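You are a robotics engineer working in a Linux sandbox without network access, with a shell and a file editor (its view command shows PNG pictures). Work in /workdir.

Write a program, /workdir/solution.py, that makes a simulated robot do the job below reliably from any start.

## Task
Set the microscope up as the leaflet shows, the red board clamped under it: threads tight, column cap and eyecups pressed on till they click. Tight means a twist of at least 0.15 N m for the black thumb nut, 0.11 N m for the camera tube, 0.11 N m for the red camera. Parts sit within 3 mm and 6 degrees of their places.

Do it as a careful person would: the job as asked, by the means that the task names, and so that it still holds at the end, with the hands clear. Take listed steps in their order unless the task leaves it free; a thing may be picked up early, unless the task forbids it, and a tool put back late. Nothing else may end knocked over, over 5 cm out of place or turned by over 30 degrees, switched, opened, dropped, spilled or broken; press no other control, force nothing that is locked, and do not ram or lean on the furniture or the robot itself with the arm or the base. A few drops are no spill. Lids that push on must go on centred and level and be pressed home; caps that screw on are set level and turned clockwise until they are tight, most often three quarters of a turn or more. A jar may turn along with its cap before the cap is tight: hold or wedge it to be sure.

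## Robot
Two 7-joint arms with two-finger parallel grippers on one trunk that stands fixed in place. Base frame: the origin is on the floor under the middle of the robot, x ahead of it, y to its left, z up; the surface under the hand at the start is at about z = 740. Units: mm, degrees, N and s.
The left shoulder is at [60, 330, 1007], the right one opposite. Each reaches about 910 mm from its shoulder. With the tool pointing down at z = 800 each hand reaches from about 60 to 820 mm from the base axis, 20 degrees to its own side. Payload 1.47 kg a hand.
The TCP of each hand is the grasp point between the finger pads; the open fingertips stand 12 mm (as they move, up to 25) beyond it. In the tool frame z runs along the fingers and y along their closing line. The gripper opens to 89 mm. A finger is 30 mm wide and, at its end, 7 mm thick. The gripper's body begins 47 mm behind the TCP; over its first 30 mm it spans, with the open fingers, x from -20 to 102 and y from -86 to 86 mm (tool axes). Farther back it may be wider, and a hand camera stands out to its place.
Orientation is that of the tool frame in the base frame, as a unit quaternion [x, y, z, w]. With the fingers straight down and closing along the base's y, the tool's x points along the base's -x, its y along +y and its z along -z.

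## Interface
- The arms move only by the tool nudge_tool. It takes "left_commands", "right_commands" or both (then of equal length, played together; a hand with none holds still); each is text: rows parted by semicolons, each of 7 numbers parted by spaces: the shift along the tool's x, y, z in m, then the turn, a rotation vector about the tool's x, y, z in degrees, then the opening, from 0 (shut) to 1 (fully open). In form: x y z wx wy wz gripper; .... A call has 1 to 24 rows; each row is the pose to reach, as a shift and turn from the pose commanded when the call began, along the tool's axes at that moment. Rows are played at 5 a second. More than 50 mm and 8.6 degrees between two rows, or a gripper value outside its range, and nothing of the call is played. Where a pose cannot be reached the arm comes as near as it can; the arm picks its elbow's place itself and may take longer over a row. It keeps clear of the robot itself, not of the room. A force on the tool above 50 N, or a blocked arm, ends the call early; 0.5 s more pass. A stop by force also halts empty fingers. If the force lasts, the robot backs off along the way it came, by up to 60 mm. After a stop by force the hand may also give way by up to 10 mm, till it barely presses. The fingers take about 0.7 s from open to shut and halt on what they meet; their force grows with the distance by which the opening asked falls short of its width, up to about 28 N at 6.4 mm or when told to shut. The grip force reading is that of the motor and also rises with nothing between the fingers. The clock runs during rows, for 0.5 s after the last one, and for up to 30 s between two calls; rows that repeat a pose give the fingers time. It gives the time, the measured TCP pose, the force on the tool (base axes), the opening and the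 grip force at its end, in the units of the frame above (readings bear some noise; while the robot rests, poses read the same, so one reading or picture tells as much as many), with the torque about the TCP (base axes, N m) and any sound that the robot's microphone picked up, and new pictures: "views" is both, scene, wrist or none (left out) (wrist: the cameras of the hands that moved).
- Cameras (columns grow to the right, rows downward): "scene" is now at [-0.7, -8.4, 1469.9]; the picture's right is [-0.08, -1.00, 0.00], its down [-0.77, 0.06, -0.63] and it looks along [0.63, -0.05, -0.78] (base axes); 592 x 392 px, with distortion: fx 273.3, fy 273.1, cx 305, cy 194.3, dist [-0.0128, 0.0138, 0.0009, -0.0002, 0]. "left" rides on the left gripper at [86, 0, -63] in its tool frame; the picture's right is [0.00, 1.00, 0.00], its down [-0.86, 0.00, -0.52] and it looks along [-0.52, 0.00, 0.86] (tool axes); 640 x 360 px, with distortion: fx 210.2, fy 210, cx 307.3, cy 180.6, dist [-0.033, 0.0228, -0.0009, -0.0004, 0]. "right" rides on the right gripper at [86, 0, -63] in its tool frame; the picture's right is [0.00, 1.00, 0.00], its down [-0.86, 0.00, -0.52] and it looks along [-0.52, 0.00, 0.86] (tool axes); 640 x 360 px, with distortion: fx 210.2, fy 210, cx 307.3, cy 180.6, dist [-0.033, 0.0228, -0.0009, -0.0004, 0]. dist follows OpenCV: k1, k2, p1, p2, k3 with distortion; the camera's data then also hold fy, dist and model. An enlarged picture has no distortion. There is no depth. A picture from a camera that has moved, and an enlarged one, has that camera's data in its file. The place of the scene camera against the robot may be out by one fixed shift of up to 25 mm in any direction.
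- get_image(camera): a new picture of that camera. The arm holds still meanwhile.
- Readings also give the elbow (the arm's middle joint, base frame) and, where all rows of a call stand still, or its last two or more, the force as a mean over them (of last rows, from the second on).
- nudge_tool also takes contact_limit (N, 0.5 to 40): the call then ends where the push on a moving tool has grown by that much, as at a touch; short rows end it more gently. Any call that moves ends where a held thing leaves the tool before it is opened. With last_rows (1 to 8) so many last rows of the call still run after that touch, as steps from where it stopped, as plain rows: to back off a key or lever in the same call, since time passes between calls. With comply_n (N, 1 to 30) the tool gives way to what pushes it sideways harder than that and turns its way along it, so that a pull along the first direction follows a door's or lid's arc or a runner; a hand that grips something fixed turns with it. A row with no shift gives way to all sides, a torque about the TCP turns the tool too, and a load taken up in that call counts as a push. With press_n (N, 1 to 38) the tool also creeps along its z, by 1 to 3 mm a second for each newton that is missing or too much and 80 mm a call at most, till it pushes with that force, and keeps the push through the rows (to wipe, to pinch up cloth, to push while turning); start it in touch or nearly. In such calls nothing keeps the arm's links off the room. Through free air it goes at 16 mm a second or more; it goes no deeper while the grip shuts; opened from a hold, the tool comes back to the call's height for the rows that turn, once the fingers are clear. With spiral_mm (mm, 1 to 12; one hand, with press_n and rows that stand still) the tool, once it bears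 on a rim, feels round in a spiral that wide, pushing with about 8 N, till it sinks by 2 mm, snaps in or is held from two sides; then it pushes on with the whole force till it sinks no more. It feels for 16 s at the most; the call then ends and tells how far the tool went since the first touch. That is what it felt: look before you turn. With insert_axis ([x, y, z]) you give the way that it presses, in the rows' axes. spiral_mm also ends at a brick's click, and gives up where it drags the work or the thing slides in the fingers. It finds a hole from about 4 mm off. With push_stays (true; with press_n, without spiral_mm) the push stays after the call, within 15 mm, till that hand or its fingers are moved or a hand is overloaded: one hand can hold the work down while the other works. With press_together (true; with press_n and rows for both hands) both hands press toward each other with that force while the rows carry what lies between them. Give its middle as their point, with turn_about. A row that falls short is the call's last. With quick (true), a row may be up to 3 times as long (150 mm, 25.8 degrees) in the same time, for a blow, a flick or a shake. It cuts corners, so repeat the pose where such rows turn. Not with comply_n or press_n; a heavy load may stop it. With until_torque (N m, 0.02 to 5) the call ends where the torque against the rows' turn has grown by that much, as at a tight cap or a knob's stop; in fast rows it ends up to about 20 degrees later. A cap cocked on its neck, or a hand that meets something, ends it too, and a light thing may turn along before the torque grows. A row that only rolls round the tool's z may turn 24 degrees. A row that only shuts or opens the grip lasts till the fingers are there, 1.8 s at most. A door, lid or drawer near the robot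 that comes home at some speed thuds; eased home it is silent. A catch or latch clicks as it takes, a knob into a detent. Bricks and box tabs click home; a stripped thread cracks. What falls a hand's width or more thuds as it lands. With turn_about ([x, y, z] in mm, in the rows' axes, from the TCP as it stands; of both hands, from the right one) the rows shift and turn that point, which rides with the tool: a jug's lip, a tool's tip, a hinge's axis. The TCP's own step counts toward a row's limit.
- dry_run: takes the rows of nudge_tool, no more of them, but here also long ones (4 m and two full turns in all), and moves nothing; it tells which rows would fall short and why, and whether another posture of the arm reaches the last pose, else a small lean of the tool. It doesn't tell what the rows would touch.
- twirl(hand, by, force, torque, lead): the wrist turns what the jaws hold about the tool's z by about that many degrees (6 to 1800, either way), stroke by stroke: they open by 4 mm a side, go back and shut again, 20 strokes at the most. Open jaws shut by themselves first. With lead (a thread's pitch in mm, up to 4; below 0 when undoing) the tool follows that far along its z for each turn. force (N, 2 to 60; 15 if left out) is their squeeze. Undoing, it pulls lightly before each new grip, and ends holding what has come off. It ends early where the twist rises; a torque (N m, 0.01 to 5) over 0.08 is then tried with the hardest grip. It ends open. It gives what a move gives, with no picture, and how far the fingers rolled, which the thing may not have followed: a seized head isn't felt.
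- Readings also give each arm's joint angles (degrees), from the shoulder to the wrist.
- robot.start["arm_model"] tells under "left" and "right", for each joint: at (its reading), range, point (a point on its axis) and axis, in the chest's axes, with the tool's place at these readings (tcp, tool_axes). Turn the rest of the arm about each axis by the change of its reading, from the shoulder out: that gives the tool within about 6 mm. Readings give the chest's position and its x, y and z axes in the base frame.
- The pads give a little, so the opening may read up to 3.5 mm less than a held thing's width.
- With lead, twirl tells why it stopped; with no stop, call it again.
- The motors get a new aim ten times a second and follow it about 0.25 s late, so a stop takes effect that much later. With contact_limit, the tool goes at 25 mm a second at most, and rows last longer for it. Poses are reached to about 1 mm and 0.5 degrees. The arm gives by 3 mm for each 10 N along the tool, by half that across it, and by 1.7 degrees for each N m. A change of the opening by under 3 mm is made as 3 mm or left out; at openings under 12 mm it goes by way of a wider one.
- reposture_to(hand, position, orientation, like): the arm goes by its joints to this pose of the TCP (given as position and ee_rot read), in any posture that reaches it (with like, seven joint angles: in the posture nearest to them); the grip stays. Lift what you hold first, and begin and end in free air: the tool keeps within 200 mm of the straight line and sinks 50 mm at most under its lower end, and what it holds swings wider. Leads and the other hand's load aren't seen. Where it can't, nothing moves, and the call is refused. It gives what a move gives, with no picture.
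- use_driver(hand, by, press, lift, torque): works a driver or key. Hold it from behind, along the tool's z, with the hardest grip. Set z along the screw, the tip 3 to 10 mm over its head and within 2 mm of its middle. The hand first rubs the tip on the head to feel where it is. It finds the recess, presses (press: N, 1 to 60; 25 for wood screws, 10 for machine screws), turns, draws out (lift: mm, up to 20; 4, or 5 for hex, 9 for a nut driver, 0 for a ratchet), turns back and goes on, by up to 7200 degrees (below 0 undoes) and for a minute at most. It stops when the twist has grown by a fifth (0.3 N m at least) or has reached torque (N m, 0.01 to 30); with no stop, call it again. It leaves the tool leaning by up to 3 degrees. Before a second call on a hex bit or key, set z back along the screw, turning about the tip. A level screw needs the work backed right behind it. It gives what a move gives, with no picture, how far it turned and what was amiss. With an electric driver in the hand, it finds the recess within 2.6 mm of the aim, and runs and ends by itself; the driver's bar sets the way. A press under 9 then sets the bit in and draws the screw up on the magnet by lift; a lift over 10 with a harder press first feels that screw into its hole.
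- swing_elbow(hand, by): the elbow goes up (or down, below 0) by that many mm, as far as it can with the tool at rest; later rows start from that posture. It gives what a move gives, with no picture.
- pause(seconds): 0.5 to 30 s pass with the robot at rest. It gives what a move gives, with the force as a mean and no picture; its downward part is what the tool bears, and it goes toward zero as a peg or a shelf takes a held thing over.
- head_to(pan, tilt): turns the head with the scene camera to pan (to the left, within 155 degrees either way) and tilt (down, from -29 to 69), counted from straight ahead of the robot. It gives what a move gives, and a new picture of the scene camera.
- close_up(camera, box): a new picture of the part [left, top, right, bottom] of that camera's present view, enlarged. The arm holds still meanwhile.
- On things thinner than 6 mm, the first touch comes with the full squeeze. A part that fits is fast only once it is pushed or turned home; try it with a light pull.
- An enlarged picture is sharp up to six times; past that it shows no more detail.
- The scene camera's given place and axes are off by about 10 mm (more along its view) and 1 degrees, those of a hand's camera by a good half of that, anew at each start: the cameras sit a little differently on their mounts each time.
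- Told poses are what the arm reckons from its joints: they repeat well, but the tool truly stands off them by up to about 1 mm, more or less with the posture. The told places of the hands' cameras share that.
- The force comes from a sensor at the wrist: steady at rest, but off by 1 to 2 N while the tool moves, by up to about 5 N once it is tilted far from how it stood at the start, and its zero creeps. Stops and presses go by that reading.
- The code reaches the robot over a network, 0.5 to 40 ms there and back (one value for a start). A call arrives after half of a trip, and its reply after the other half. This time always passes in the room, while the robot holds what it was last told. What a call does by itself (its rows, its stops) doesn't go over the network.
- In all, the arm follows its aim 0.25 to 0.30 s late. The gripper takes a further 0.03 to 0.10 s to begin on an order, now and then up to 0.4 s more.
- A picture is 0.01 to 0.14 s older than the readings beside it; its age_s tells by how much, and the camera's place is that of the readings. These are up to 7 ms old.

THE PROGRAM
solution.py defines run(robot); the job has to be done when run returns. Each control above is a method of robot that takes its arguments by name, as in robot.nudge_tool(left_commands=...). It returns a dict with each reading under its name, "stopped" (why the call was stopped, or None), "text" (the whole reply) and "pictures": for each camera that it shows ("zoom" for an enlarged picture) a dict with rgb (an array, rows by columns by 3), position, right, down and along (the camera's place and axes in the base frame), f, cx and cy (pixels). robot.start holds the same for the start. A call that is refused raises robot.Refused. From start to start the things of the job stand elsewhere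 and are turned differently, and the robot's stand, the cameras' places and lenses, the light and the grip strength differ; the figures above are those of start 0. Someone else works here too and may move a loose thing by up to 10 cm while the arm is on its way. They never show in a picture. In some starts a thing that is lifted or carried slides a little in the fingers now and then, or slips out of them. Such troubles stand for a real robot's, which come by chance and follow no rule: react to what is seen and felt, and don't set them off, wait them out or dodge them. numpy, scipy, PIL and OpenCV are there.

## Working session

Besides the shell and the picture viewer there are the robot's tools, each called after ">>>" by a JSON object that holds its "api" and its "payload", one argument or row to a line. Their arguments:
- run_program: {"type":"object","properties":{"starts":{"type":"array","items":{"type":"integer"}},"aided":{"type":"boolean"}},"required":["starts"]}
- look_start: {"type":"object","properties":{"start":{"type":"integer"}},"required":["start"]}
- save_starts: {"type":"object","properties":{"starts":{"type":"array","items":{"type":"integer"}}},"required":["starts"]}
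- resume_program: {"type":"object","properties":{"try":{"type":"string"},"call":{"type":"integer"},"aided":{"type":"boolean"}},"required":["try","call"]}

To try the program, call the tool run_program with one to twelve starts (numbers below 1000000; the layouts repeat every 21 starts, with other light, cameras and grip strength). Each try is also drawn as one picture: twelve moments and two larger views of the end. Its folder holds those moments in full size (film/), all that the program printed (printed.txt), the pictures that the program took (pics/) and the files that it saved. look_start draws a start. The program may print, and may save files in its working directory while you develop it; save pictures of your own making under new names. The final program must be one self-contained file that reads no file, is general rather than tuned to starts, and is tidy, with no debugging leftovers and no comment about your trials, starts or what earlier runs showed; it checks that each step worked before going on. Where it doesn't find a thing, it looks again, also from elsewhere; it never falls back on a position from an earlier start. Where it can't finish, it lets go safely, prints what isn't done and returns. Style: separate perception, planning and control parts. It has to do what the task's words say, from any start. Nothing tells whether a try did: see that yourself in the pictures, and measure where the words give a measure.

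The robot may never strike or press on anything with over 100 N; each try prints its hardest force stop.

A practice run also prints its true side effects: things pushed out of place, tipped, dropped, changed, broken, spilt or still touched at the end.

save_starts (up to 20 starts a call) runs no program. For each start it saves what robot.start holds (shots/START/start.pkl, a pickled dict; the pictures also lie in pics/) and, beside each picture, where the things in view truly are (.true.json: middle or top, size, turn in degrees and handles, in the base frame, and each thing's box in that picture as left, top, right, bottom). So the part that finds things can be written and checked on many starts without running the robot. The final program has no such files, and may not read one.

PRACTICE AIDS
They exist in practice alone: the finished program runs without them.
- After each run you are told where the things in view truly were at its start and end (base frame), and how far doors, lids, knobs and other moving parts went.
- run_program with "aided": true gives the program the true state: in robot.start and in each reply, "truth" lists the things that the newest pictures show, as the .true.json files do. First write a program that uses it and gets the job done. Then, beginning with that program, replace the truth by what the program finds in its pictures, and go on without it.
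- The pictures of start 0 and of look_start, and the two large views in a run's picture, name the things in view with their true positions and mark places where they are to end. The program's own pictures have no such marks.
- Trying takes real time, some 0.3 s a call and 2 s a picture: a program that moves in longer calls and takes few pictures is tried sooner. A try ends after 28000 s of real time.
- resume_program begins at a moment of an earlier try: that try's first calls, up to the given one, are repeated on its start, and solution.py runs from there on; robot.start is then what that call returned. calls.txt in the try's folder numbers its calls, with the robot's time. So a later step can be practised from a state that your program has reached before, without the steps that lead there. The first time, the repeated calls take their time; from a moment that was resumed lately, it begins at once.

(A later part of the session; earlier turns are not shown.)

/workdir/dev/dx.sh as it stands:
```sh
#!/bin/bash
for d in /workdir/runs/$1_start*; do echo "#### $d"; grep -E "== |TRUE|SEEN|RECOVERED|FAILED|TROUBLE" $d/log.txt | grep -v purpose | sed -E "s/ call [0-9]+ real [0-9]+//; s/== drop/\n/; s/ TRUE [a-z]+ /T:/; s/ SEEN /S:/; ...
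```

```bash
cd /workdir; cat src/70_job.py
```

```text
# =====================================================================================
# Control: the job
# =====================================================================================

SURVEY_BOX, FINGER_BOXES = (125, 0, 489, 205), ((70, 195, 300, 324), (315, 195, 545, 324))


class Job:
    def __init__(self, robot):
        arms, chest = robot.start['arm_model'], robot.start['chest position']
        limbs = [Limb(name, Joints(arms[name], chest)) for name in ('left', 'right')]
        self.hands, self.scene = {limb.name: Hand(robot, limb) for limb in limbs}, Scene()
        self.planner = Planner(limbs, self.scene)
        self.leg, self.surveys, self.doubts = None, 0, {}

    # ----- looking

    def go_home(self, hand):
        """Brings an empty hand home: round the things if it can, else upward and then by its joints."""
        if gap(hand.frame, hand.limb.home)[0] > 20:
            for _ in range(4):
                with suppress(Trouble):
                    hand.travel(hand.limb.home, self.scene.things)
                    break
                hand.glide(moved(hand.aim, 40 * Z), stride=10, contact_limit=15)
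            hand.unwind()

    def survey_views(self, boxes=()):
        """Pictures of the whole table, each time from other places, and of the boxes in each hand's first view."""
        views, extras = [], []
        for hand in self.hands.values():
            hand.opening = WIDEST
            for index, frame in enumerate(self.planner.survey_frames(hand.limb, self.surveys)):
                with suppress(Trouble):
                    hand.travel(frame, self.scene.things)
                extras += [hand.view(box) for box in boxes if index == 0]
                views.append(hand.view(SURVEY_BOX))
            self.go_home(hand)
        self.surveys += 1
        return views, extras

    def wanted(self):
        return [KINDS[step.kind] for step in self.planner.open_steps()]

    def first_survey(self):
        for hand in self.hands.values():
            self.go_home(hand)
        views = []
        for _ in SURVEY_PATTERNS:
            more, finger_views = self.survey_views(() if self.scene.placed else FINGER_BOXES)
            views += more
            if not self.scene.placed:
                self.scene.find_fixtures(views, finger_views)
            if self.scene.placed and (self.scene.find_loose(self.wanted(), views) or self.surveys > 1):
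                return
        raise Trouble('the base is not found')

    def look_at(self, thing, limbs, shunned=None):
        """A close view of the thing from a place of its own, as a list that is empty if there is no such place."""
        limb, frame = self.planner.viewpoint(thing, limbs, shunned)
        if limb is None:
            return []
        hand = self.hands[limb.name]
        hand.opening = WIDEST
        hand.travel(frame, self.scene.things)
        return [hand.view_of(surroundings(thing, 15))]

    def inspect(self, step):
        """Looks closely at the things for a step that have been seen only from afar."""
        for thing in set(self.planner.things_for(step)) - self.scene.sighted:
            views = self.look_at(thing, self.planner.limbs)
            if views and not self.scene.refit(thing, views):
                self.scene.things.remove(thing)
            for hand in self.hands.values():
                self.go_home(hand)

    def locate(self, hand, view, mouth, parent):
        """Fits the microscope, and the parent on it, to a close view and to a wide one round the mouth of a seat."""
        views = [view, hand.view_of(square(mouth, 130))]
        if not self.scene.refit_stand(views):
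            raise Trouble('the microscope is not where it was')
        if parent != 'base':
            things = [self.scene.placed[name] for name in family(parent) if name in self.scene.placed]
            self.scene.refit_placed(things, views, (0.8, 0.3))

    def sight(self, hand, points=()):
        """Looks how the held thing sits in the fingers; gives the view, which also shows the points."""
        thing = hand.load
        view = hand.view_of(np.vstack([surroundings(thing, 6), *points]))
        thing.frame = view.tool @ hand.held
        if not self.scene.refit_held(thing, view) and thing.kind.soft:
            raise Slip('it is not in the fingers')
        hand.held = inverse(view.tool) @ thing.frame
        return view

    def check(self, hand, thing, step):
        """Looks, if need be from two places, whether the thing sits on its seat."""
        parent, eye, errors = self.scene.placed[step.parent], None, []
        felt = level_with(inverse(parent.frame) @ thing.frame, step.seat)
        for play in ((1.5, 0.8), (3, 2.5)):
            views = [hand.view_of(surroundings(thing, 15))] if eye is None else self.look_at(thing, [hand.limb], eye)
            for view in views:
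                self.locate(hand, view, thing.frame, step.parent)
                seat, thing.frame, eye = parent.frame @ step.seat, parent.frame @ felt, view.eye
                if step.twist:
                    seat = seat @ turn(Z, heading(thing.frame[:3, 0] @ seat[:3, :3]))
                support = self.scene.refit_placed([thing], views, play)
                heed_mark(thing, self.scene.evidence(views, self.scene.others(thing)))
                distance, angle = thing.kind.apart(thing.frame, seat)
                across = thing.kind.apart(level_with(thing.frame, seat), seat)[0]
                if support > Guess.FAIR:
                    errors.append(max(distance / 5, angle / 6, across / 2.7 if step.drop else 0))
                    if np.mean(errors) < 1:
                        return
        raise Trouble('it does not sit in its place')

    # ----- handling

    def approach(self, plan, step):
        """Brings a hand close over a thing, looking at it on the way; gives the leg that is to follow."""
        leg, last, views = None, None, []
        for _ in range(5):
            leg = leg or plan(step)
            if leg is None:
                self.clear_hands()
                self.inspect(step)
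                leg = plan(step)
            if leg is None:
                self.planner.dare()
                leg = plan(step)
            if leg is None:
                raise NoLeg('it is not found, or no hand can take it')
            if last and last.limb is not leg.limb:
                self.go_home(self.hands[last.limb.name])
            hand, thing, views = self.hands[leg.limb.name], leg.thing, views[-1:] * bool(last and last.thing is leg.thing)
            hand.opening, last = WIDEST if leg.pick.station.standoff > 120 else leg.pick.opening, leg
            hand.travel(leg.pick.hover, self.scene.things)
            for back in (None, 65):
                if back:
                    hand.opening = leg.pick.opening
                    hand.glide(leg.pick.tool @ shift(z=-back))
                views.append(hand.view_of(surroundings(thing, 6 if back else 20)))
                if not self.scene.refit(thing, views):
                    self.scene.things.remove(thing)
                    raise Trouble('it is not where it was')
                frame = thing.kind.nearest(thing.frame, leg.pick.frame)
                near = np.less(gap(frame, leg.pick.frame), (15, 30)).all()
                visit = near and self.planner.rechecked(leg, replace(leg.pick, frame=frame))
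                leg = visit and replace(leg, pick=visit)
                if not leg:
                    break
            else:
                return leg
        raise Trouble('no grasp holds up to a close look')

    def grip(self, hand, leg):
        visit, thing = leg.pick, leg.thing
        hand.opening, near = visit.opening, visit.tool @ shift(z=-4)
        hand.glide(visit.tool @ shift(z=-35))
        deepest = visit.tool @ shift(z=leg.grasp.grope)
        hand.play(hand.steps(hand.aim, near, 4) + hand.steps(near, deepest, 1.2), contact_limit=6)
        if carry(inverse(visit.tool), hand.frame[:3, 3])[2] < -3:
            hand.limb.shunned.append(visit.tool)
            raise Trouble('the fingers met something')
        hand.set_opening(0.76 * leg.grasp.width if thing.kind.soft else 0)
        if not thing.kind.soft and abs(hand.width - leg.grasp.width) > 5:
            hand.limb.shunned.append(visit.tool)
            raise Trouble('the fingers did not get hold of it')
        off = twist_of(inverse(hand.frame) @ visit.tool) * (1, 0, 1, 0, 1, 0)
        hand.load, hand.held = thing, frame_of(off) @ inverse(leg.grasp.tool)

    def lift(self, hand, visit):
        if not hand.glide(visit.lifted, stride=5, contact_limit=18):
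            hand.glide(visit.tool, stride=5, contact_limit=18)
            hand.load = None
            raise Trouble('it does not come free')

    def release(self, hand, visit):
        hand.set_opening(visit.opening)
        hand.glide(hand.aim @ shift(z=-min(visit.station.standoff, 100)), stride=15)

    def put_down(self, hand, visit):
        thing = hand.load
        hand.travel(visit.lifted, self.scene.things)
        self.sight(hand)
        lower(hand, visit.frame @ inverse(hand.held), unit(visit.station.way_out), 8, 7)
        thing.frame = visit.rest
        self.release(hand, visit)

    def seat(self, hand, leg):
        """Brings the held thing onto its seat, as far as it goes without force; gives the force on the free tool."""
        visit, step = leg.put, leg.put.station.step
        parent = self.scene.placed[step.parent]
        place = inverse(parent.frame) @ visit.frame
        hand.travel(visit.lifted, self.scene.things)
        for _ in range(3):
            mouth = parent.frame @ place @ shift(z=step.guided)
            self.locate(hand, self.sight(hand, square(mouth, 20)), mouth, step.parent)
            frame, grasp, free = parent.frame @ place, replace(leg.grasp, tool=inverse(hand.held)), hand.force
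            slid = np.greater(gap(grasp.tool, leg.grasp.tool), (4, 5)).any()
            if slid and not self.planner.rechecked(replace(leg, grasp=grasp), replace(visit, frame=frame)):
                raise Trouble('it has slid too far in the fingers')
            target, axis = frame @ grasp.tool, frame[:3, 2]
            if insert(hand, target, axis, step, free) and hand.width > grasp.width - 5:
                return free
            hand.glide(moved(hand.aim, axis * (step.guided + 25 - (hand.aim - target)[:3, 3] @ axis)), stride=8)
        raise Trouble('it does not go in')

    def seat_of(self, step):
        return self.scene.placed[step.parent].frame @ step.seat

    def install(self, hand, leg):
        """Seats the held thing and makes it fast; where that is in doubt, tries once more before it goes on."""
        thing, visit, step = leg.thing, leg.put, leg.put.station.step
        hand.clicked, doubt = False, None
        free = hand.force if leg.in_place else self.seat(hand, leg)
        if step.press:
            hand.push(-visit.frame[:3, 2], 8, 5)
        if step.twist:
            screwing = Screwing(hand, step, replace(visit, frame=self.seat_of(step)), free)
            if not (screwing.tighten() if step.mate in (None, *self.scene.placed) else screwing.snug()):
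                doubt = 'it is not felt to be tight'
        else:
            hand.relax(free)
            if step.drop:
                hand.bear(free - 4 * visit.frame[:3, 2])
        self.release(hand, visit)
        for _ in range(2 * bool(step.press)):
            if not hand.clicked:
                self.press_home(hand, thing, step)
        if step.press and not hand.clicked:
            doubt = 'no click was heard'
        again = self.doubts.pop(step.name, None)
        if doubt:
            self.doubts[step.name] = doubt
        if doubt and step.twist and not again:
            raise Trouble(doubt)
        if doubt or not (step.twist or step.press):
            self.check(hand, thing, step)
        seat = self.seat_of(step)
        thing.frame = level_with(thing.kind.nearest(thing.frame, seat), seat)
        self.scene.placed[step.name] = thing

    def press_home(self, hand, thing, step):
        """Presses along the thing's axis, slanting toward the microscope's middle plane so as not to twist it."""
        seat, base = self.seat_of(step), self.scene.placed['base'].frame
        thing.frame = level_with(thing.frame, seat)
        target = self.planner.pressing_frame(hand.limb, thing, step.press, hand.frame)
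        if target is None:
            raise Trouble('there is no room to press it')
        hand.opening = step.press
        hand.travel(moved(target, 30 * seat[:3, 2]), self.scene.things)
        press(hand, target, seat[:3, 2], unit(seat[:3, 2] + base[:3, 1] * (inverse(base) @ seat)[1, 3] / 150))
        hand.opening = 60
        hand.glide(hand.aim @ shift(z=-30))

    def move(self, plan, step):
        """Does the leg that the plan gives, and brings the hand home."""
        self.leg = leg = self.approach(plan, step)
        hand = self.hands[leg.limb.name]
        try:
            self.grip(hand, leg)
            if not leg.in_place:
                self.lift(hand, leg.pick)
            if leg.put.station.step:
                self.install(hand, leg)
            else:
                self.put_down(hand, leg.put)
        except Slip:
            self.lose(hand, leg)
            raise
        self.go_home(hand)

    # ----- troubles

    def lose(self, hand, leg):
        """Forgets where a thing that has slipped is, unless it can only have gone down its guide."""
        thing, step, hand.load = leg.thing, leg.put.station.step, None
        if not self.planner.is_guided(thing, step):
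            self.scene.things = self.scene.others(thing)
        elif not step.twist:
            thing.frame = leg.put.rest

    def clear(self, hand):
        """Puts back what the hand holds, and brings it home."""
        for _ in range(3):
            try:
                if hand.load and not self.planner.is_guided(hand.load, self.leg.put.station.step, True):
                    self.put_down(hand, self.leg.pick)
                elif gap(hand.frame, hand.limb.home)[0] > 20:
                    hand.set_opening(hand.width + 9)
                    hand.glide(hand.aim @ shift(z=-50), stride=10, contact_limit=15)
                return self.go_home(hand)
            except Slip:
                self.lose(hand, self.leg)
            except Trouble:
                hand.glide(moved(hand.aim, 40 * Z), stride=10, contact_limit=15)

    def clear_hands(self):
        for hand in self.hands.values():
            self.clear(hand)

    def persist(self, action, step, tries):
        """Tries an action for a step; after each trouble clears the hands and looks over the table anew."""
        for left in reversed(range(tries)):
            try:
                return action(step)
            except Trouble as trouble:
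                print(f'{step.name}: {trouble}')
                self.clear_hands()
                if not left:
                    raise
                views, _ = self.survey_views()
                self.scene.refit_stand(views)
                self.scene.find_loose(self.wanted() + [KINDS[step.kind]] * isinstance(trouble, NoLeg), views)

    # ----- the steps

    def fetch_early(self, step):
        if self.planner.early_leg(step):
            self.move(self.planner.early_leg, step)

    def set_up(self, step):
        for _ in range(6):
            if step.name not in self.scene.placed:
                self.move(self.planner.next_leg, step)
        if step.name not in self.scene.placed:
            raise Trouble('it does not get to its seat')

    def do(self, step):
        urgent = self.planner.open_steps()[1:] if step.kind == 'arm' else []
        for _ in range(2):
            urgent = [later for later in urgent if self.planner.is_urgent(later)]
            for later in urgent[::-1]:
                with suppress(Trouble):
                    self.persist(self.fetch_early, later, 3)
            urgent = [later for later in urgent if not self.scene.sighted & set(self.planner.things_for(later)[:1])]
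        self.persist(self.set_up, step, 6)
        self.planner.start_afresh()
        for snug in (other for other in STEPS if other.mate == step.name):
            del self.scene.placed[snug.name]
            self.do(snug)


def run(robot):
    job = Job(robot)
    try:
        job.first_survey()
        for step in STEPS:
            job.do(step)
    except Trouble as trouble:
        print(f'Stopped: {trouble}.')
    undone = [step.name for step in job.planner.open_steps()] + [f'{name} ({doubt})' for name, doubt in job.doubts.items()]
    print('Not done: ' + '; '.join(undone) if undone else 'The microscope is set up.')
```

```bash
cd /workdir; W=1100 dev/dx.sh 026 "nut|eyecup"
```

```text
#### /workdir/runs/026_start11
| nut|T:433,-237,746 t0; 586,-447,746 t0|S:433 -237 746, 0, 587 -448 746, 0| RECOVERED nut
 nut|T:643,-315,746 t0; 586,-447,746 t0|S:643 -316 747, 0, 587 -448 746, 0| RECOVERED nut
 nut|T:369,-900,12 t90; 586,-447,746 t0|!lost|T:369,-900,12 t90; 586,-447,746 t0|S:672 411 760, 115, 587 -448 746, 0|!it is not where it was|T:369,-900,12 t90; 586,-447,746 t0|!lost| FAILED nut
 eyecup|T:645,-256,747 t0|S:659 -145 747, 0, 645 -256 747, 0| RECOVERED eyecup
 nut|!it is not found, or no hand can take it|T:369,-900,12 t90; 586,-447,746 t0|!lost|T:369,-900,12 t90; 586,-447,746 t0|!lost|T:369,-900,12 t90; 586,-447,746 t0|!lost| FAILED nut|

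#### /workdir/runs/026_start17
| nut|T:715,258,746 t0; 596,-110,747 t7|S:716 257 746, 0, 597 -111 747, 5| RECOVERED nut
 nut|!it is not found, or no hand can take it|T:715,258,746 t0; 596,-110,747 t7|S:716 257 746, 0, 597 -111 747, 5| RECOVERED nut
 nut|!it is not found, or no hand can take it|T:715,258,746 t0; 596,-110,747 t7|S:716 257 746, 0, 597 -111 747, 5| RECOVERED nut
 eyecup|T:726,-387,747 t180|S:715 -323 747, 0, 725 -388 747, 180|T:451,15,747 t0|!lost|T:451,15,747 t0|S:451 15 747, 0, 715 -323 747, 0| RECOVERED eyecup|

#### /workdir/runs/026_start18
| nut|T:|S:736 240 747, 180, 733 -167 746, 0|T:469,145,752 t90; 733,-167,746 t0|S:470 144 752, 90, 733 -167 746, 0|T:545,489,746 t0; 733,-167,746 t0|S:545 487 750, 41, 733 -167 746, 0| RECOVERED nut
 nut|T:|S:881 167 746, 0, 733 -167 746, 0| RECOVERED nut

#### /workdir/runs/026_start2
| nut|T:508,-527,746 t0; 590,432,752 t90|S:590 432 752, 90, 507 -527 747, 0|T:508,-527,746 t0; 468,-20,746 t0|S:468 -20 746, 0, 507 -527 747, 0| RECOVERED nut
 nut|T:508,-527,746 t0; 549,393,746 t0|S:548 393 747, 0, 507 -527 747, 0| RECOVERED nut
 nut|T:|S:506 399 747, 176, 507 -527 747, 0|T:508,-527,746 t0; 615,149,746 t180|S:615 149 746, 180, 507 -527 747, 0|T:508,-527,746 t0; 441,-1,746 t180|S:440 -1 746, 180, 507 -527 747, 0|T:508,-527,746 t0; 666,351,746 t180|S:666 351 747, 180, 507 -527 747, 0|T:|S:614 149 746, 180, 507 -527 747, 0|T:508,-527,746 t0; 441,0,746 t180|S:440 -0 746, 180, 507 -527 747, 0|!too many legs|T:|S:665 350 746, 180, 507 -527 747, 0|T:|S:616 149 746, 180, 507 -527 747, 0|T:508,-527,746 t0; 441,-1,746 t180|S:440 -1 746, 180, 507 -527 747, 0|T:508,-527,746 t0; 666,350,746 t180|S:665 351 746, 180, 507 -527 747, 0|T:508,-527,746 t0; 615,150,746 t180|S:615 150 746, 180, 507 -527 747, 0|T:508,-527,746 t0; 441,0,746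 t180|S:441 -0 747, 180, 507 -527 747, 0|!too many legs|T:508,-527,746 t0; 665,350,746 t180|S:665 349 746, 180, 507 -527 747, 0|T:|S:615 149 746, 180, 507 -527 747, 0|T:508,-527,746 t0; 441,-1,746 t180|S:440 -1 746, 180, 507 -527 747, 0|T:508,-527,746 t0; 666,351,746 t180|S:666 351 747, 180, 507 -527 747, 0|T:508,-527,746 t0; 615,149,746 t180|S:615 148 747, 180, 507 -527 747, 0|T:|S:440 -1 746, 1

#### /workdir/runs/026_start4
| nut|T:450,-648,746 t0; 698,-348,750 t46|!lost|T:450,-648,746 t0; 698,-348,750 t46|!lost|T:450,-648,746 t0; 698,-348,750 t46|S:697 -349 750, 41, 449 -649 746, 0| RECOVERED nut
 nut|T:450,-648,746 t0; 665,-284,746 t180|S:665 -285 746, 180, 449 -649 746, 0|T:450,-648,746 t0; 464,-49,746 t180|S:465 -49 747, 180, 449 -649 746, 0|T:450,-648,746 t0; 421,-120,746 t0|S:422 -121 752, 69, 449 -649 746, 0|T:450,-648,746 t0; 466,-49,746 t0|S:467 -49 747, 0, 449 -649 746, 0| RECOVERED nut
 nut|T:450,-648,746 t0; 207,961,10 t46|!lost|T:450,-648,746 t0; 207,961,10 t46|S:736 311 789, 75, 449 -649 746, 0|!it is not found, or no hand can take it|T:450,-648,746 t0; 207,961,10 t46|S:736 311 789, 75, 449 -649 746, 0|!it is not found, or no hand can take it| FAILED nut

#### /workdir/runs/026_start5
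| nut|!the fingers did not get hold of it|T:442,-358,750 t47; 835,-93,746 t0|S:833 -94 746, 0, 442 -358 750, 49| RECOVERED nut
 nut|T:|S:710 -150 747, 180, 443 -359 751, 49|T:|S:443 -359 751, 49, 491 -475 747, 180|T:|S:466 174 746, 180, 443 -359 751, 49|T:442,-358,750 t47; 529,403,746 t0|S:533 403 752, 90, 443 -359 751, 49|!it is not where it was|T:442,-358,750 t47; 529,403,746 t0|S:530 402 746, 0, 443 -359 751, 49| RECOVERED nut
```

```bash
cd /workdir; sed -n 1,220p src/20_parts.py
```

```text
# =====================================================================================
# The things: shapes in mm, each with its origin under its axis and x toward the column
# =====================================================================================

TABLE = 740.0
TOPS = TABLE + np.array([0, 6, 13, 20])
SIDES = (1, -1)
CORNERS = list(product(SIDES, SIDES))

DECK, COLUMN_X, COLUMN_TOP, SOCKET_Y, STUD_Y = 20.0, 97.0, 216.0, 96.0, 44.0
PORT = shift(17.4, 0, 62)
MOUTHS = [shift(-46.7, 31 * side, 81.7) @ turn(Y, -30) for side in SIDES]

BASE = Shape([
    block('pale', 190, 240, 3.5, DECK, x=35, corner=16),
    block('pale', 48, 48, DECK, 27, x=COLUMN_X),
    block('pale', 42, 42, 27, 30, x=COLUMN_X),
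    block('metal', 26, 26, 30, COLUMN_TOP, x=COLUMN_X, fillet=1),
    *(solid for a, b in CORNERS for solid in (
        block('dark', 3, 16, DECK, 24.7, x=29 * a, y=56.5 * b),
        block('dark', 16, 3, DECK, 24.7, x=18.5 * a, y=67 * b),
        block('dark', 3.4, 25, DECK, 35.7, x=14.7 * b, y=SOCKET_Y * a),
        block('dark', 25, 3.4, DECK, 35.7, y=SOCKET_Y * a + 14.7 * b)))], spacing=4)
HOLDER = Shape([
    block('blue', 52, 128, 0, 14, fillet=0.8),
    *(drum('metal', 6, 14, 35, y=STUD_Y * a, fillet=1) for a in SIDES),
    *(block('blue', 2, 9, 14, 20.3, x=9.5 * a, y=56 * b) for a, b in CORNERS)])
BOARD = Shape([
    block('red', 34, 62, 0, 1.8, corner=3),
    block('dark', 14, 14, 1.8, 3.2, y=13),
    block('metal', 22, 22, 1.8, 4, y=-9, corner=1.5)], spacing=2)
CLAMP = Shape([
    block('metal', 16, 34, 0, 8, fillet=0.8, bore=4, round_bore=True),
    drum('dark', 8, 1, 7, crisp=False)], spacing=2)
NUT = Shape([drum('dark', 14.8, 0, 4, bore=4), drum('dark', 24, 4, 13, bore=3.2, fillet=0.8)], spacing=2)
SLEEVE = Shape([block('dark', 38, 38, 0, 110, bore=15.3, fillet=0.4), block('dark', 33, 33, 2.2, 107.8, bore=13.5)])
ARM = Shape([
    block('pale', 52, 52, 0, 60, bore=15.2, fillet=0.6),
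    block('pale', 38, 40.5, 9, 31, x=-45, fillet=0.6),
    drum('dark', 74, 12.4, 31, x=-COLUMN_X, bore=27.4, fillet=0.6),
    *(drum('dark', 34, 26.7, 40.6, frame=shift(-41, 0, 16.4) @ turn(X, 90 * a), fillet=1.2) for a in SIDES),
    *(block('pale', 11, 3.8, 31, 39, x=-54.6, y=9.2 * a) for a in SIDES)])
CAP = Shape([
    block('dark', 34, 34, 0, 14, bore=13.2),
    block('dark', 34, 34, 9.8, 14),
    block('dark', 34, 34, 14, 16, flare=-2)], spacing=2)
ZOOM = Shape([
    drum('dark', 47.5, 0, 9.4, fillet=0.8),
    drum('pale', 54, 9.4, 49, fillet=3),
    drum('pale', 65.5, 49, 54, fillet=0.8),
    drum('dark', 56.4, 54, 86),
    block('pale', 46, 46, 86, 107.5, bore=18.8, fillet=0.3),
    block('red', 16, 9.4, 49, 53, x=38, fillet=0.5)])
HEAD = Shape([
    block('pale', 34, 34, 0, 19, x=2.6, fillet=1),
    block('pale', 61, 54, 19, 58, x=9, corner=6, fillet=6),
    block('pale', 31, 98, 22, 37, x=-27.3, corner=7, fillet=7),
    drum('dark', 30, -4, 0, frame=PORT),
    drum('metal', 20, 0, 7, frame=PORT, fillet=1.2),
    *(drum('dark', 30, -24.4, 0, frame=mouth, bore=12.5) for mouth in MOUTHS),
    *(drum('pale', 34.4, -44.4, -24.4, frame=mouth, fillet=1) for mouth in MOUTHS)])
EYEPIECE = Shape([
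    drum('metal', 23, 0, 20, fillet=1.2),
    drum('dark', 30, 20, 24.4),
    drum('pale', 30, 24.4, 26.4),
    drum('dark', 30, 26.4, 42, fillet=0.5),
    drum('dark', 24, 42, 47.8, fillet=1.4),
    drum('glass', 17, 47.8, 48)], spacing=2)
EYECUP = Shape([drum('dark', 31, 0, 14, flare=2.5, bore=13)], spacing=2)
TUBE = Shape([drum('dark', 29, 0, 35, fillet=0.6), drum('metal', 20, 35, 41.5, fillet=1.2)], spacing=2)
CAMERA = Shape([
    drum('metal', 30, 0, 7.3),
    block('red', 41.6, 41.6, 7.3, 43),
    block('red', 46, 41.6, 9.5, 40.8),
    block('red', 41.6, 46, 9.5, 40.8)])
LAMP = Shape([
    block('mirror', 24, 24, 0, 38, corner=0.5),
    drum('dark', 6.6, 38, 75),
    drum('dark', 6.6, 0, 20, frame=shift(z=75) @ turn(Y, 45), crisp=False),
    drum('dark', 18, -10, 10, frame=shift(25, 0, 80) @ turn(Y, 124), fillet=2)], spacing=2)

TRAY = Shape([block('grey', 137, 290, 0, 6), *(drum('grey', 5, 6, 15, x=-34, y=y) for y in (63, 119))], spacing=4)
NEST = Shape([
    block('grey', 128, 108, 0, 6),
    block('dark', 36, 36, 6, 6.5, x=22, crisp=False),
    *(block('grey', 8.7, 35, 6, 23, frame=shift(22) @ turn(Z, side) @ shift(22)) for side in range(0, 360, 90))],
    spacing=4)
REST = Shape([block('grey', 190, 95, 0, 6), block('grey', 30, 77, 6, 19, x=-46)], spacing=4)
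LEAFLET = Shape([
    block('print', 3, 414, 0, 315, frame=turn(Y, 19)),
    block('print', 120, 414, 0, 150, frame=turn(Y, 19) @ shift(61.5), crisp=False)], spacing=6)


@dataclass(eq=False)
class Kind:
    """It is the same in as many turns as its symmetry tells; in as many as its guises, but for one painted mark.

    It mostly lies at one of its tilts, and at one of its perches over the table. A lid has a plain top this wide.
    """
    name: str
    shape: Shape
    symmetry: int = 1
    loose: bool = True
    perches: tuple = (3,)
    tilts: tuple = (0,)
    reversible: bool = False
    soft: bool = False
    mark: str = None
    guises: int = 1
    lid: float = 0.0

    ROUND = 24

    @property
    def turns(self):
        """The turns about z that leave it looking the same."""
        return [turn(Z, 360 * k / self.symmetry) for k in range(self.symmetry)]

    @cached_property
    def rests(self):
        """Its stable attitudes on a level top, upright first, as frames under its centre."""
        ups = [Z]
        for up in self.shape.stable_ups() if self.loose else ():
            if min(angle_between(one, other) for one in self.alike(up) for other in ups) > 20:
                ups.append(up)
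        tipped = [inverse(aligned(pose(), up)) for up in ups]
        lowest = [carry(tip, self.shape.hull)[:, 2].min() if self.loose else 0.0 for tip in tipped]
        middle = self.shape.skin[0].mean(axis=0)
        return [shift(*-carry(tip, middle)[:2], -low) @ tip for tip, low in zip(tipped, lowest)]

    @cached_property
    def ups(self):
        """All the directions, in its own frame, that point up in a stable attitude."""
        return np.array([up for rest in self.rests for up in self.alike(rest[2, :3])])

    def alike(self, direction):
        return [carry(spin, direction * (1, side, side)) for spin in self.turns for side in SIDES[:1 + self.reversible]]

    def levelled(self, frame):
        """The frame turned about the thing's middle into the nearest stable attitude."""
        up, middle = frame[:3, :3] @ self.ups[(self.ups @ frame[2, :3]).argmax()], pose(carry(frame, self.shape.centre))
        return middle @ inverse(aligned(pose(), up)) @ inverse(middle) @ frame

    def unrest(self, frame):
        """By how many degrees it is out of the nearest stable attitude."""
        return gap(frame, self.levelled(frame))[1]

    def reversed(self, frame):
        return frame @ pose(self.shape.centre) @ turn(X, 180) @ pose(-self.shape.centre)

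    def righted(self, frame):
        """The same place: with z up if the thing is the same upside down, and with y level if it is round."""
        if self.reversible and frame[2, 2] < 0:
            frame = self.reversed(frame)
        return frame @ turn(Z, heading(frame[2])) if self.symmetry == self.ROUND else frame

    def oddness(self, frame):
        """By how many degrees its tilt differs from the ways in which it mostly lies."""
        return np.abs(np.subtract(self.tilts, angle_between(frame[:3, 2], Z))).min()

    def nearest(self, frame, model):
        """The frame for the same place that is most like the model."""
        if self.reversible and frame[:3, 2] @ model[:3, 2] < 0:
            frame = self.reversed(frame)
        if self.symmetry == self.ROUND:
            return frame @ turn(Z, heading(model[:3, 0] @ frame[:3, :3]))
        return min((frame @ spin for spin in self.turns), key=lambda like: gap(like, model)[1])

    def apart(self, first, second):
        """Distance and angle between two of its places, whichever way it is turned."""
        distance = np.linalg.norm(carry(first, self.shape.centre) - carry(second, self.shape.centre))
        if self.symmetry == self.ROUND:
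            return distance, angle_between(first[:3, 2], second[:3, 2])
        return distance, min(gap(first @ spin, second)[1] for spin in self.turns)


class Thing(Body):
    def __init__(self, kind, frame):
        super().__init__(kind.shape, frame)
        self.kind = kind


KINDS = {kind.name: kind for kind in [
    Kind('base', BASE, loose=False),
    Kind('leaflet', LEAFLET, loose=False),
    Kind('tray', TRAY, loose=False),
    Kind('nest', NEST, loose=False),
    Kind('rest', REST, loose=False),
    Kind('holder', HOLDER, 2),
    Kind('board', BOARD, perches=(2, 13), mark='dark', guises=2),
    Kind('clamp', CLAMP, 2, perches=(2, 13), reversible=True),
    Kind('nut', NUT, Kind.ROUND),
    Kind('sleeve', SLEEVE, 4, reversible=True),
    Kind('arm', ARM),
    Kind('cap', CAP, 4, lid=27),
    Kind('zoom', ZOOM, mark='red', guises=4),
    Kind('head', HEAD, tilts=(0, 34)),
    Kind('eyepiece', EYEPIECE, Kind.ROUND),
    Kind('eyecup', EYECUP, Kind.ROUND, soft=True),
    Kind('tube', TUBE, Kind.ROUND, tilts=(0, 90)),
    Kind('camera', CAMERA, 4),
    Kind('lamp', LAMP)]}

HAND_CAMERA = shift(86.17, 0, -62.26) @ turn(Y, -31.13) @ turn(Z, 90)
WIDEST = 88.8


def fingertip(width):
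    """How far the fingertips stand beyond the TCP at this opening."""
    return np.sqrt(55 ** 2 - (width / 2 - 8.93) ** 2) - 29.74


def finger_solids(width):
    solids = []
    for side in SIDES:
        pad = shift(0, side * width / 2, fingertip(width)) @ turn(X, -90 * side)
        solids += [block('dark', 29.3, 38, 0, 1.95, frame=pad @ shift(y=20.1 * side), corner=3),
                   block('dark', 32, 40, 1.95, 6.9, frame=pad @ shift(y=20 * side), corner=3.9),
                   block('dark', 17.9, 36, 6.9, 11.7, frame=pad @ shift(y=25.4 * side), corner=4)]
    return solids
```

```bash
cd /workdir; W=700 dev/dx.sh 026 "cap|board"; cat dev/lg.sh; cat dev/lc.sh
```

```text
#### /workdir/runs/026_start11
 cap|T:879,-610,748 t180|S:885 -615 748, 0| RECOVERED cap
 board|T:658,-431,742 t180|S:659 -433 748, 0|!the fingers did not get hold of it|T:658,-431,742 t180|S:657 -430 742, 0| RECOVERED board
 cap|T:697,-470,748 t180|S:697 -471 748, 180|T:475,-42,748 t180|S:467 -43 764, 98|T:490,-456,748 t180|S:492 -459 754, 158|!the fingers did not get hold of it|T:432,-422,748 t180|S:433 -423 748, 180|T:|S:465 -41 763, 96|T:|S:492 -460 757, 172|T:|!lost|T:|S:475 -42 748, 180|T:490,-456,748 t180|!lost| FAILED cap
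 cap|T:699,-398,757 t90|S:698 -397 757, 90|T:470,-20,757 t90|S:469 -20 757, 90|T:490,-477,748 t0|S:490 -477 748, 0| RECOVERED cap

#### /workdir/runs/026_start17
 cap|T:618,-342,748 t180|S:618 -342 748, 180|T:|S:466 126 748, 180|T:482,-10,748 t180|S:474 -6 764, 94|T:465,118,748 t180|!lost|T:465,118,748 t180|S:466 118 748, 180|!the fingers did not get hold of it|T:515,173,748 t180|S:515 173 748, 180|T:457,136,748 t180|S:453 136 754, 161|T:482,-28,748 t180|!lost| FAILED cap
 board|T:669,-359,742 t0|S:669 -359 742, 0|!the fingers did not get hold of it|T:679,-362,742 t0|S:678 -362 742, 0| RECOVERED board
 cap|T:667,312,748 t180|S:667 312 748, 180|T:|!lost|T:|S:475 142 748, 180|T:482,-11,748 t180|S:475 -11 760, 161|T:466,103,757 t90|S:466 102 757, 90|T:467,3,748 t0|S:468 3 748, 0| RECOVERED cap
 cap|T:836,315,757 t90|S:836 314 758, 95|!it is not found, or no hand can take it|T:836,315,757 t90|S:836 314 758, 95|!it is not found, or no hand can take it|T:836,315,757 t90|S:836 314 758, 95|!it is not found, or no hand can take it| FAILED cap

#### /workdir/runs/026_start18
 cap|T:703,-431,748 t180|S:703 -432 748, 180|T:|S:464 151 748, 180|T:|S:492 -459 753, 141|!the arm did not get there|T:|S:491 -457 748, 180|T:480,161,748 t180|S:478 160 754, 161|T:|S:493 -459 755, 149|T:|S:477 158 759, 167|T:490,-444,748 t180|!lost|T:490,-444,748 t180|S:490 -444 748, 180|T:482,160,748 t180|S:480 160 754, 157|T:|S:481 -485 758, 91|T:482,160,748 t180|S:481 159 755, 148|T:490,-456,748 t180|S:491 -458 753, 162|T:482,160,748 t180|S:478 159 760, 159|!too many legs| FAILED cap
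 board|T:|S:728 -350 742, 0|T:|S:468 150 742, 0| RECOVERED board
 cap|T:|S:724 -267 748, 180|T:488,-466,748 t180|!lost|T:488,-466,748 t180|S:488 -465 748, 180|T:639,-344,748 t180|S:643 -345 753, 165|T:491,-457,748 t180|S:493 -460 753, 162|T:643,-339,748 t180|S:645 -342 754, 164|T:491,-501,748 t180|S:491 -501 748, 180|T:640,-336,748 t180|S:640 -337 750, 172|!too many legs|T:491,-500,748 t180|S:491 -500 748, 180|T:640,-336,748 t180|S:645 -338 754, 163|T:491,-501,748 t180|S:491 -501 748, 180|T:639,-338,748 t180|S:640 -338 748, 180|T:491,-500,748 t180|S:491 -500 748, 180|T:641,-345,748 t180|S:642 -354 757, 113|!it is not found, or no hand can take it| FAILED cap|

#### /workdir/runs/026_start2
 cap|T:850,-258,757 t90|S:849 -258 757, 90|!it is not found, or no hand can take it|T:850,-258,757 t90|S:849 -258 757, 90|!it is not found, or no hand can take it|T:850,-258,757 t90|S:849 -258 757, 90|!it is not found, or no hand can take it| FAILED cap
 board|T:653,-374,742 t180|S:654 -375 742, 0|T:492,-75,742 t180|S:494 -75 742, 0| RECOVERED board
 cap|!it is not found, or no hand can take it|T:850,-258,757 t90|S:849 -258 757, 90|!it is not found, or no hand can take it|T:850,-258,757 t90|S:849 -258 757, 90|!it is not found, or no hand can take it|T:850,-258,757 t90|S:849 -258 757, 90|!it is not found, or no hand can take it| FAILED cap

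#### /workdir/runs/026_start4
 cap|T:|S:651 -303 748, 180|T:|S:465 -225 748, 180|T:449,-192,748 t180|!lost|T:449,-192,748 t180|S:449 -193 748, 180|T:463,-51,757 t90|S:462 -51 757, 90|T:468,-202,748 t0|S:467 -202 748, 0| RECOVERED cap
 board|T:696,-302,742 t0|S:695 -302 742, 0|!the fingers did not get hold of it|T:702,-304,742 t0|S:702 -305 742, 0| RECOVERED board
 cap|T:653,-280,748 t180|S:653 -280 748, 180|T:466,-225,748 t180|S:466 -226 748, 180|T:449,-192,748 t180|!lost|T:449,-192,748 t180|S:449 -193 748, 180|T:490,-247,757 t90|S:490 -249 757, 90|T:445,-183,748 t0|S:445 -183 748, 0| RECOVERED cap
 cap|T:605,-374,751 t171|S:605 -375 751, 172|T:466,-50,748 t180|S:465 -50 748, 180|T:500,-241,748 t180|S:506 -245 762, 177|T:449,-191,748 t180|S:445 -190 757, 148|T:482,-40,748 t180|S:468 -44 758, 97|T:490,-241,748 t180|!lost|T:490,-241,748 t180|S:489 -242 748, 180|T:449,-191,748 t180|!lost|T:449,-191,748 t180|S:449 -192 748, 180|T:463,-50,757 t90|S:464 -50 757, 90|T:466,-201,748 t0|S:466 -202 748, 0| RECOVERED cap|

#### /workdir/runs/026_start5
 cap|T:|S:655 -267 748, 180|T:|S:492 -483 752, 162|T:|S:471 57 758, 147|T:490,-488,757 t90|S:490 -487 757, 90|T:469,86,748 t0|S:470 85 748, 0| RECOVERED cap
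 board|T:658,-270,742 t0|S:659 -270 742, 0|!the fingers did not get hold of it|T:656,-278,742 t0|S:657 -278 742, 0| RECOVERED board
 cap|T:616,537,748 t180|S:616 536 748, 180|T:482,86,748 t180|S:480 85 752, 162|T:|!lost|T:|S:490 -483 748, 180|T:|S:470 58 758, 148|T:489,-481,748 t180|S:493 -486 758, 169|T:|S:470 58 763, 110|T:490,-480,748 t180|S:494 -483 752, 162|T:|!lost|T:|S:476 56 748, 180|T:490,-481,748 t180|S:489 -486 763, 90|T:475,57,748 t180|S:467 58 766, 130|T:490,-481,748 t180|S:494 -486 758, 169|T:|S:465 57 764, 146|T:|S:494 -486 758, 171|!too many legs| FAILED cap|

#!/bin/bash
# lg.sh RUN [from-pattern] [to-pattern]
f=$( (ls -d /workdir/runs/$1 2>/dev/null || ls -d /workdir/runs/$1*) | head -1)/log.txt
sed -n "/${2:-== }/,/${3:-ZZZZ}/p" $f | grep -v '^ *File\|^    \|^Traceback' | cut -c1-${W:-300}
#!/bin/bash
# condensed log: drops free moves
W=${W:-230} ./lg.sh "$1" "$2" "$3" | grep -v "repos\|mounts\|survey [0-9]" | awk '/^  #/ && !/[{|]/ && !/ [lr]1 / {next} {print}' | sed "s/stops so far: [0-9]*, the hardest at [0-9]* N//; s/{'contact_limit': \([0-9]*\)}/c\1/; s/stopped in row \([0-9]*\) ([a-z]* hand):/row\1/; s/ nudge//; s/ shot / s/" | cut -c1-${W:-230}
```

```bash
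cd /workdir/dev; head -c 1800 p7.py; echo; echo -----; head -c 1800 p6.py; echo ----; for s in 11 17 4 5; do W=200 ./lc.sh 026_start$s "== drop board" "RECOVERED board" | grep -E "plan|grip|TROUBLE|row" | sed -n 1,40p | tail -14 | head -9; echo; done
```

```text
"""p7.py KIND: for each pair of rests the least drops with which one grasp links them"""
from p4 import *
for name in sys.argv[1:]:
    k=KINDS[name]; G=grasps_of(k); R=k.rests; H=np.full((len(R),len(G)),-99.); ln=np.full(H.shape,99.)
    for i,rest in enumerate(R):
        fr=np.array([shift(z=TABLE)@rest@s for s in k.turns])
        for j,g in enumerate(G):
            T=fr@g.tool; L=np.degrees(np.arccos(-T[:,2,2].clip(-1,1))); T=T[L<63]; L=L[L<63]
            if not len(T) or not suits(k,g,round(min(g.width+7,WIDEST),1)): continue
            h=np.minimum(headroom(spread_balls(T,outer_balls(g.width))),headroom(spread_balls(T,outer_balls(min(g.width+7,WIDEST)))))-1.2
            H[i,j]=h.max(); ln[i,j]=L[h.argmax()]
    print(name,len(G),'grasps')
    for i,rest in enumerate(R):
        for j in range(len(R)):
            if angle_between(R[j][:3,2],Z)<angle_between(rest[:3,2],Z)-10:
                c=np.flatnonzero((H[i]>0)&(H[j]>-12))
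                c=sorted(c,key=lambda n:-min(H[j,n],0)+max(ln[i,n],ln[j,n])/8)[:5]
                if len(c): print('  %3.0f>%3.0f'%(angle_between(rest[:3,2],Z),angle_between(R[j][:3,2],Z)),len(np.flatnonzero((H[i]>0)&(H[j]>-4))),len(np.flatnonzero((H[i]>0)&(H[j]>-8))),' '.join('w%d:l%d/%d,drop%.1f'%(G[n].width,ln[i,n],ln[j,n],max(-H[j,n],0)) for n in c))

-----
"""p6.py KIND: which rests are linked by one grasp, on a bare table (geometry only: table, self, lean <= 62)"""
from p4 import *
for name in sys.argv[1:]:
    k=KINDS[name]; G=grasps_of(k); R=k.rests; ok=np.zeros((len(R),len(G)),bool); ln=np.full(ok.shape,99.)
    for i,rest in enumerate(R):
        fr=np.array([shift(z=TABLE)@rest@s for s in k.turns]+([shift(z=TABLE)@rest@pose(k.shape.centre)@turn(X,180)@pose(-k.shape.centre)@s for s in k.turns] if 0 else []))
        for j,g in enumerate(G):
            T=fr@g.tool; L=np.degrees(np.arccos(-T[:,2,2].clip(-1,1))); T=T[L<63]; L=L[L<63]
            if not len(T): continue
            h=np.minimum(headroom(spread_balls(T,outer_balls(g.width))),headroom(spread_balls(T,outer_balls(min(g.width+7,WIDEST)))))>1.2
            if h.any() and suits(k,g,round(min(g.width+7,WIDEST),1)): ok[i,j]=True; ln[i,j]=L[h].min()
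    print(name,len(G),'grasps')
    for i,rest in enumerate(R):
        print('  %d tilt %3.0f up %s n=%3d |'%(i,angle_between(rest[:3,2],Z),rest[2,:3].round(1),ok[i].sum()),' '.join('%d:%d/l%d'%(j,(ok[i]&ok[j]).sum(),np.maximum(ln[i],ln[j]).min()) for j in range(len(R)) if j!=i and (ok[i]&ok[j]).any()))
----
 !! TROUBLE dropped on purpose
 plan 1.5s board right w34 g0/5.4 (658,-432,745 l0 r120 o48)>(464,-25,740 l0 r38 o48)
 !! TROUBLE the fingers did not get hold of it

 !! TROUBLE dropped on purpose
 plan 1.0s board right w34 g0/4.0 (668,-358,740 l0 r110 o48)>(465,100,740 l0 r136 o48)
 !! TROUBLE the fingers did not get hold of it

 !! TROUBLE dropped on purpose
 plan 1.9s board right w34 g0/7.0 (695,-302,740 l0 r100 o48)>(464,-49,740 l0 r66 o48)
 !! TROUBLE the fingers did not get hold of it

 !! TROUBLE dropped on purpose
 plan 1.7s board right w34 g0/4.0 (658,-269,739 l0 r26 o48)>(490,-500,740 l0 r38 o48)
 !! TROUBLE the fingers did not get hold of it
```

```bash
cd /workdir/dev; for s in 17 4 5; do awk '/== drop board/{f=1} f&&/plan.*board/{n++} n>=2&&f{print} /RECOVERED board/{exit}' ../runs/026_start$s/log.txt | grep -v "shot\|survey\|mounts" | grep -E -B7 -A1 "did not get hold" | cut -c1-220; echo; done; export OMP_NUM_THREADS=1; python3 p6.py cap nut eyecup
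```

```text
cap 879 grasps
  0 tilt   0 up [0. 0. 1.] n=157 | 1:7/l49
  1 tilt  90 up [ 1. -0. -0.] n=377 | 0:7/l49 2:3/l54
  2 tilt 180 up [ 0.  0. -1.] n= 41 | 1:3/l54
nut 639 grasps
  0 tilt   0 up [0. 0. 1.] n= 95 | 3:64/l21
  1 tilt  90 up [ 0.9 -0.5 -0. ] n=282 | 3:61/l30
  2 tilt 180 up [ 0.  0. -1.] n= 12 | 
  3 tilt  41 up [-0.6  0.3  0.8] n=269 | 0:64/l21 1:61/l30
eyecup 639 grasps
  0 tilt   0 up [0. 0. 1.] n=102 | 1:15/l41
  1 tilt  80 up [ 1.  -0.   0.2] n=352 | 0:15/l41
  2 tilt 180 up [ 0. -0. -1.] n= 20 | 
```

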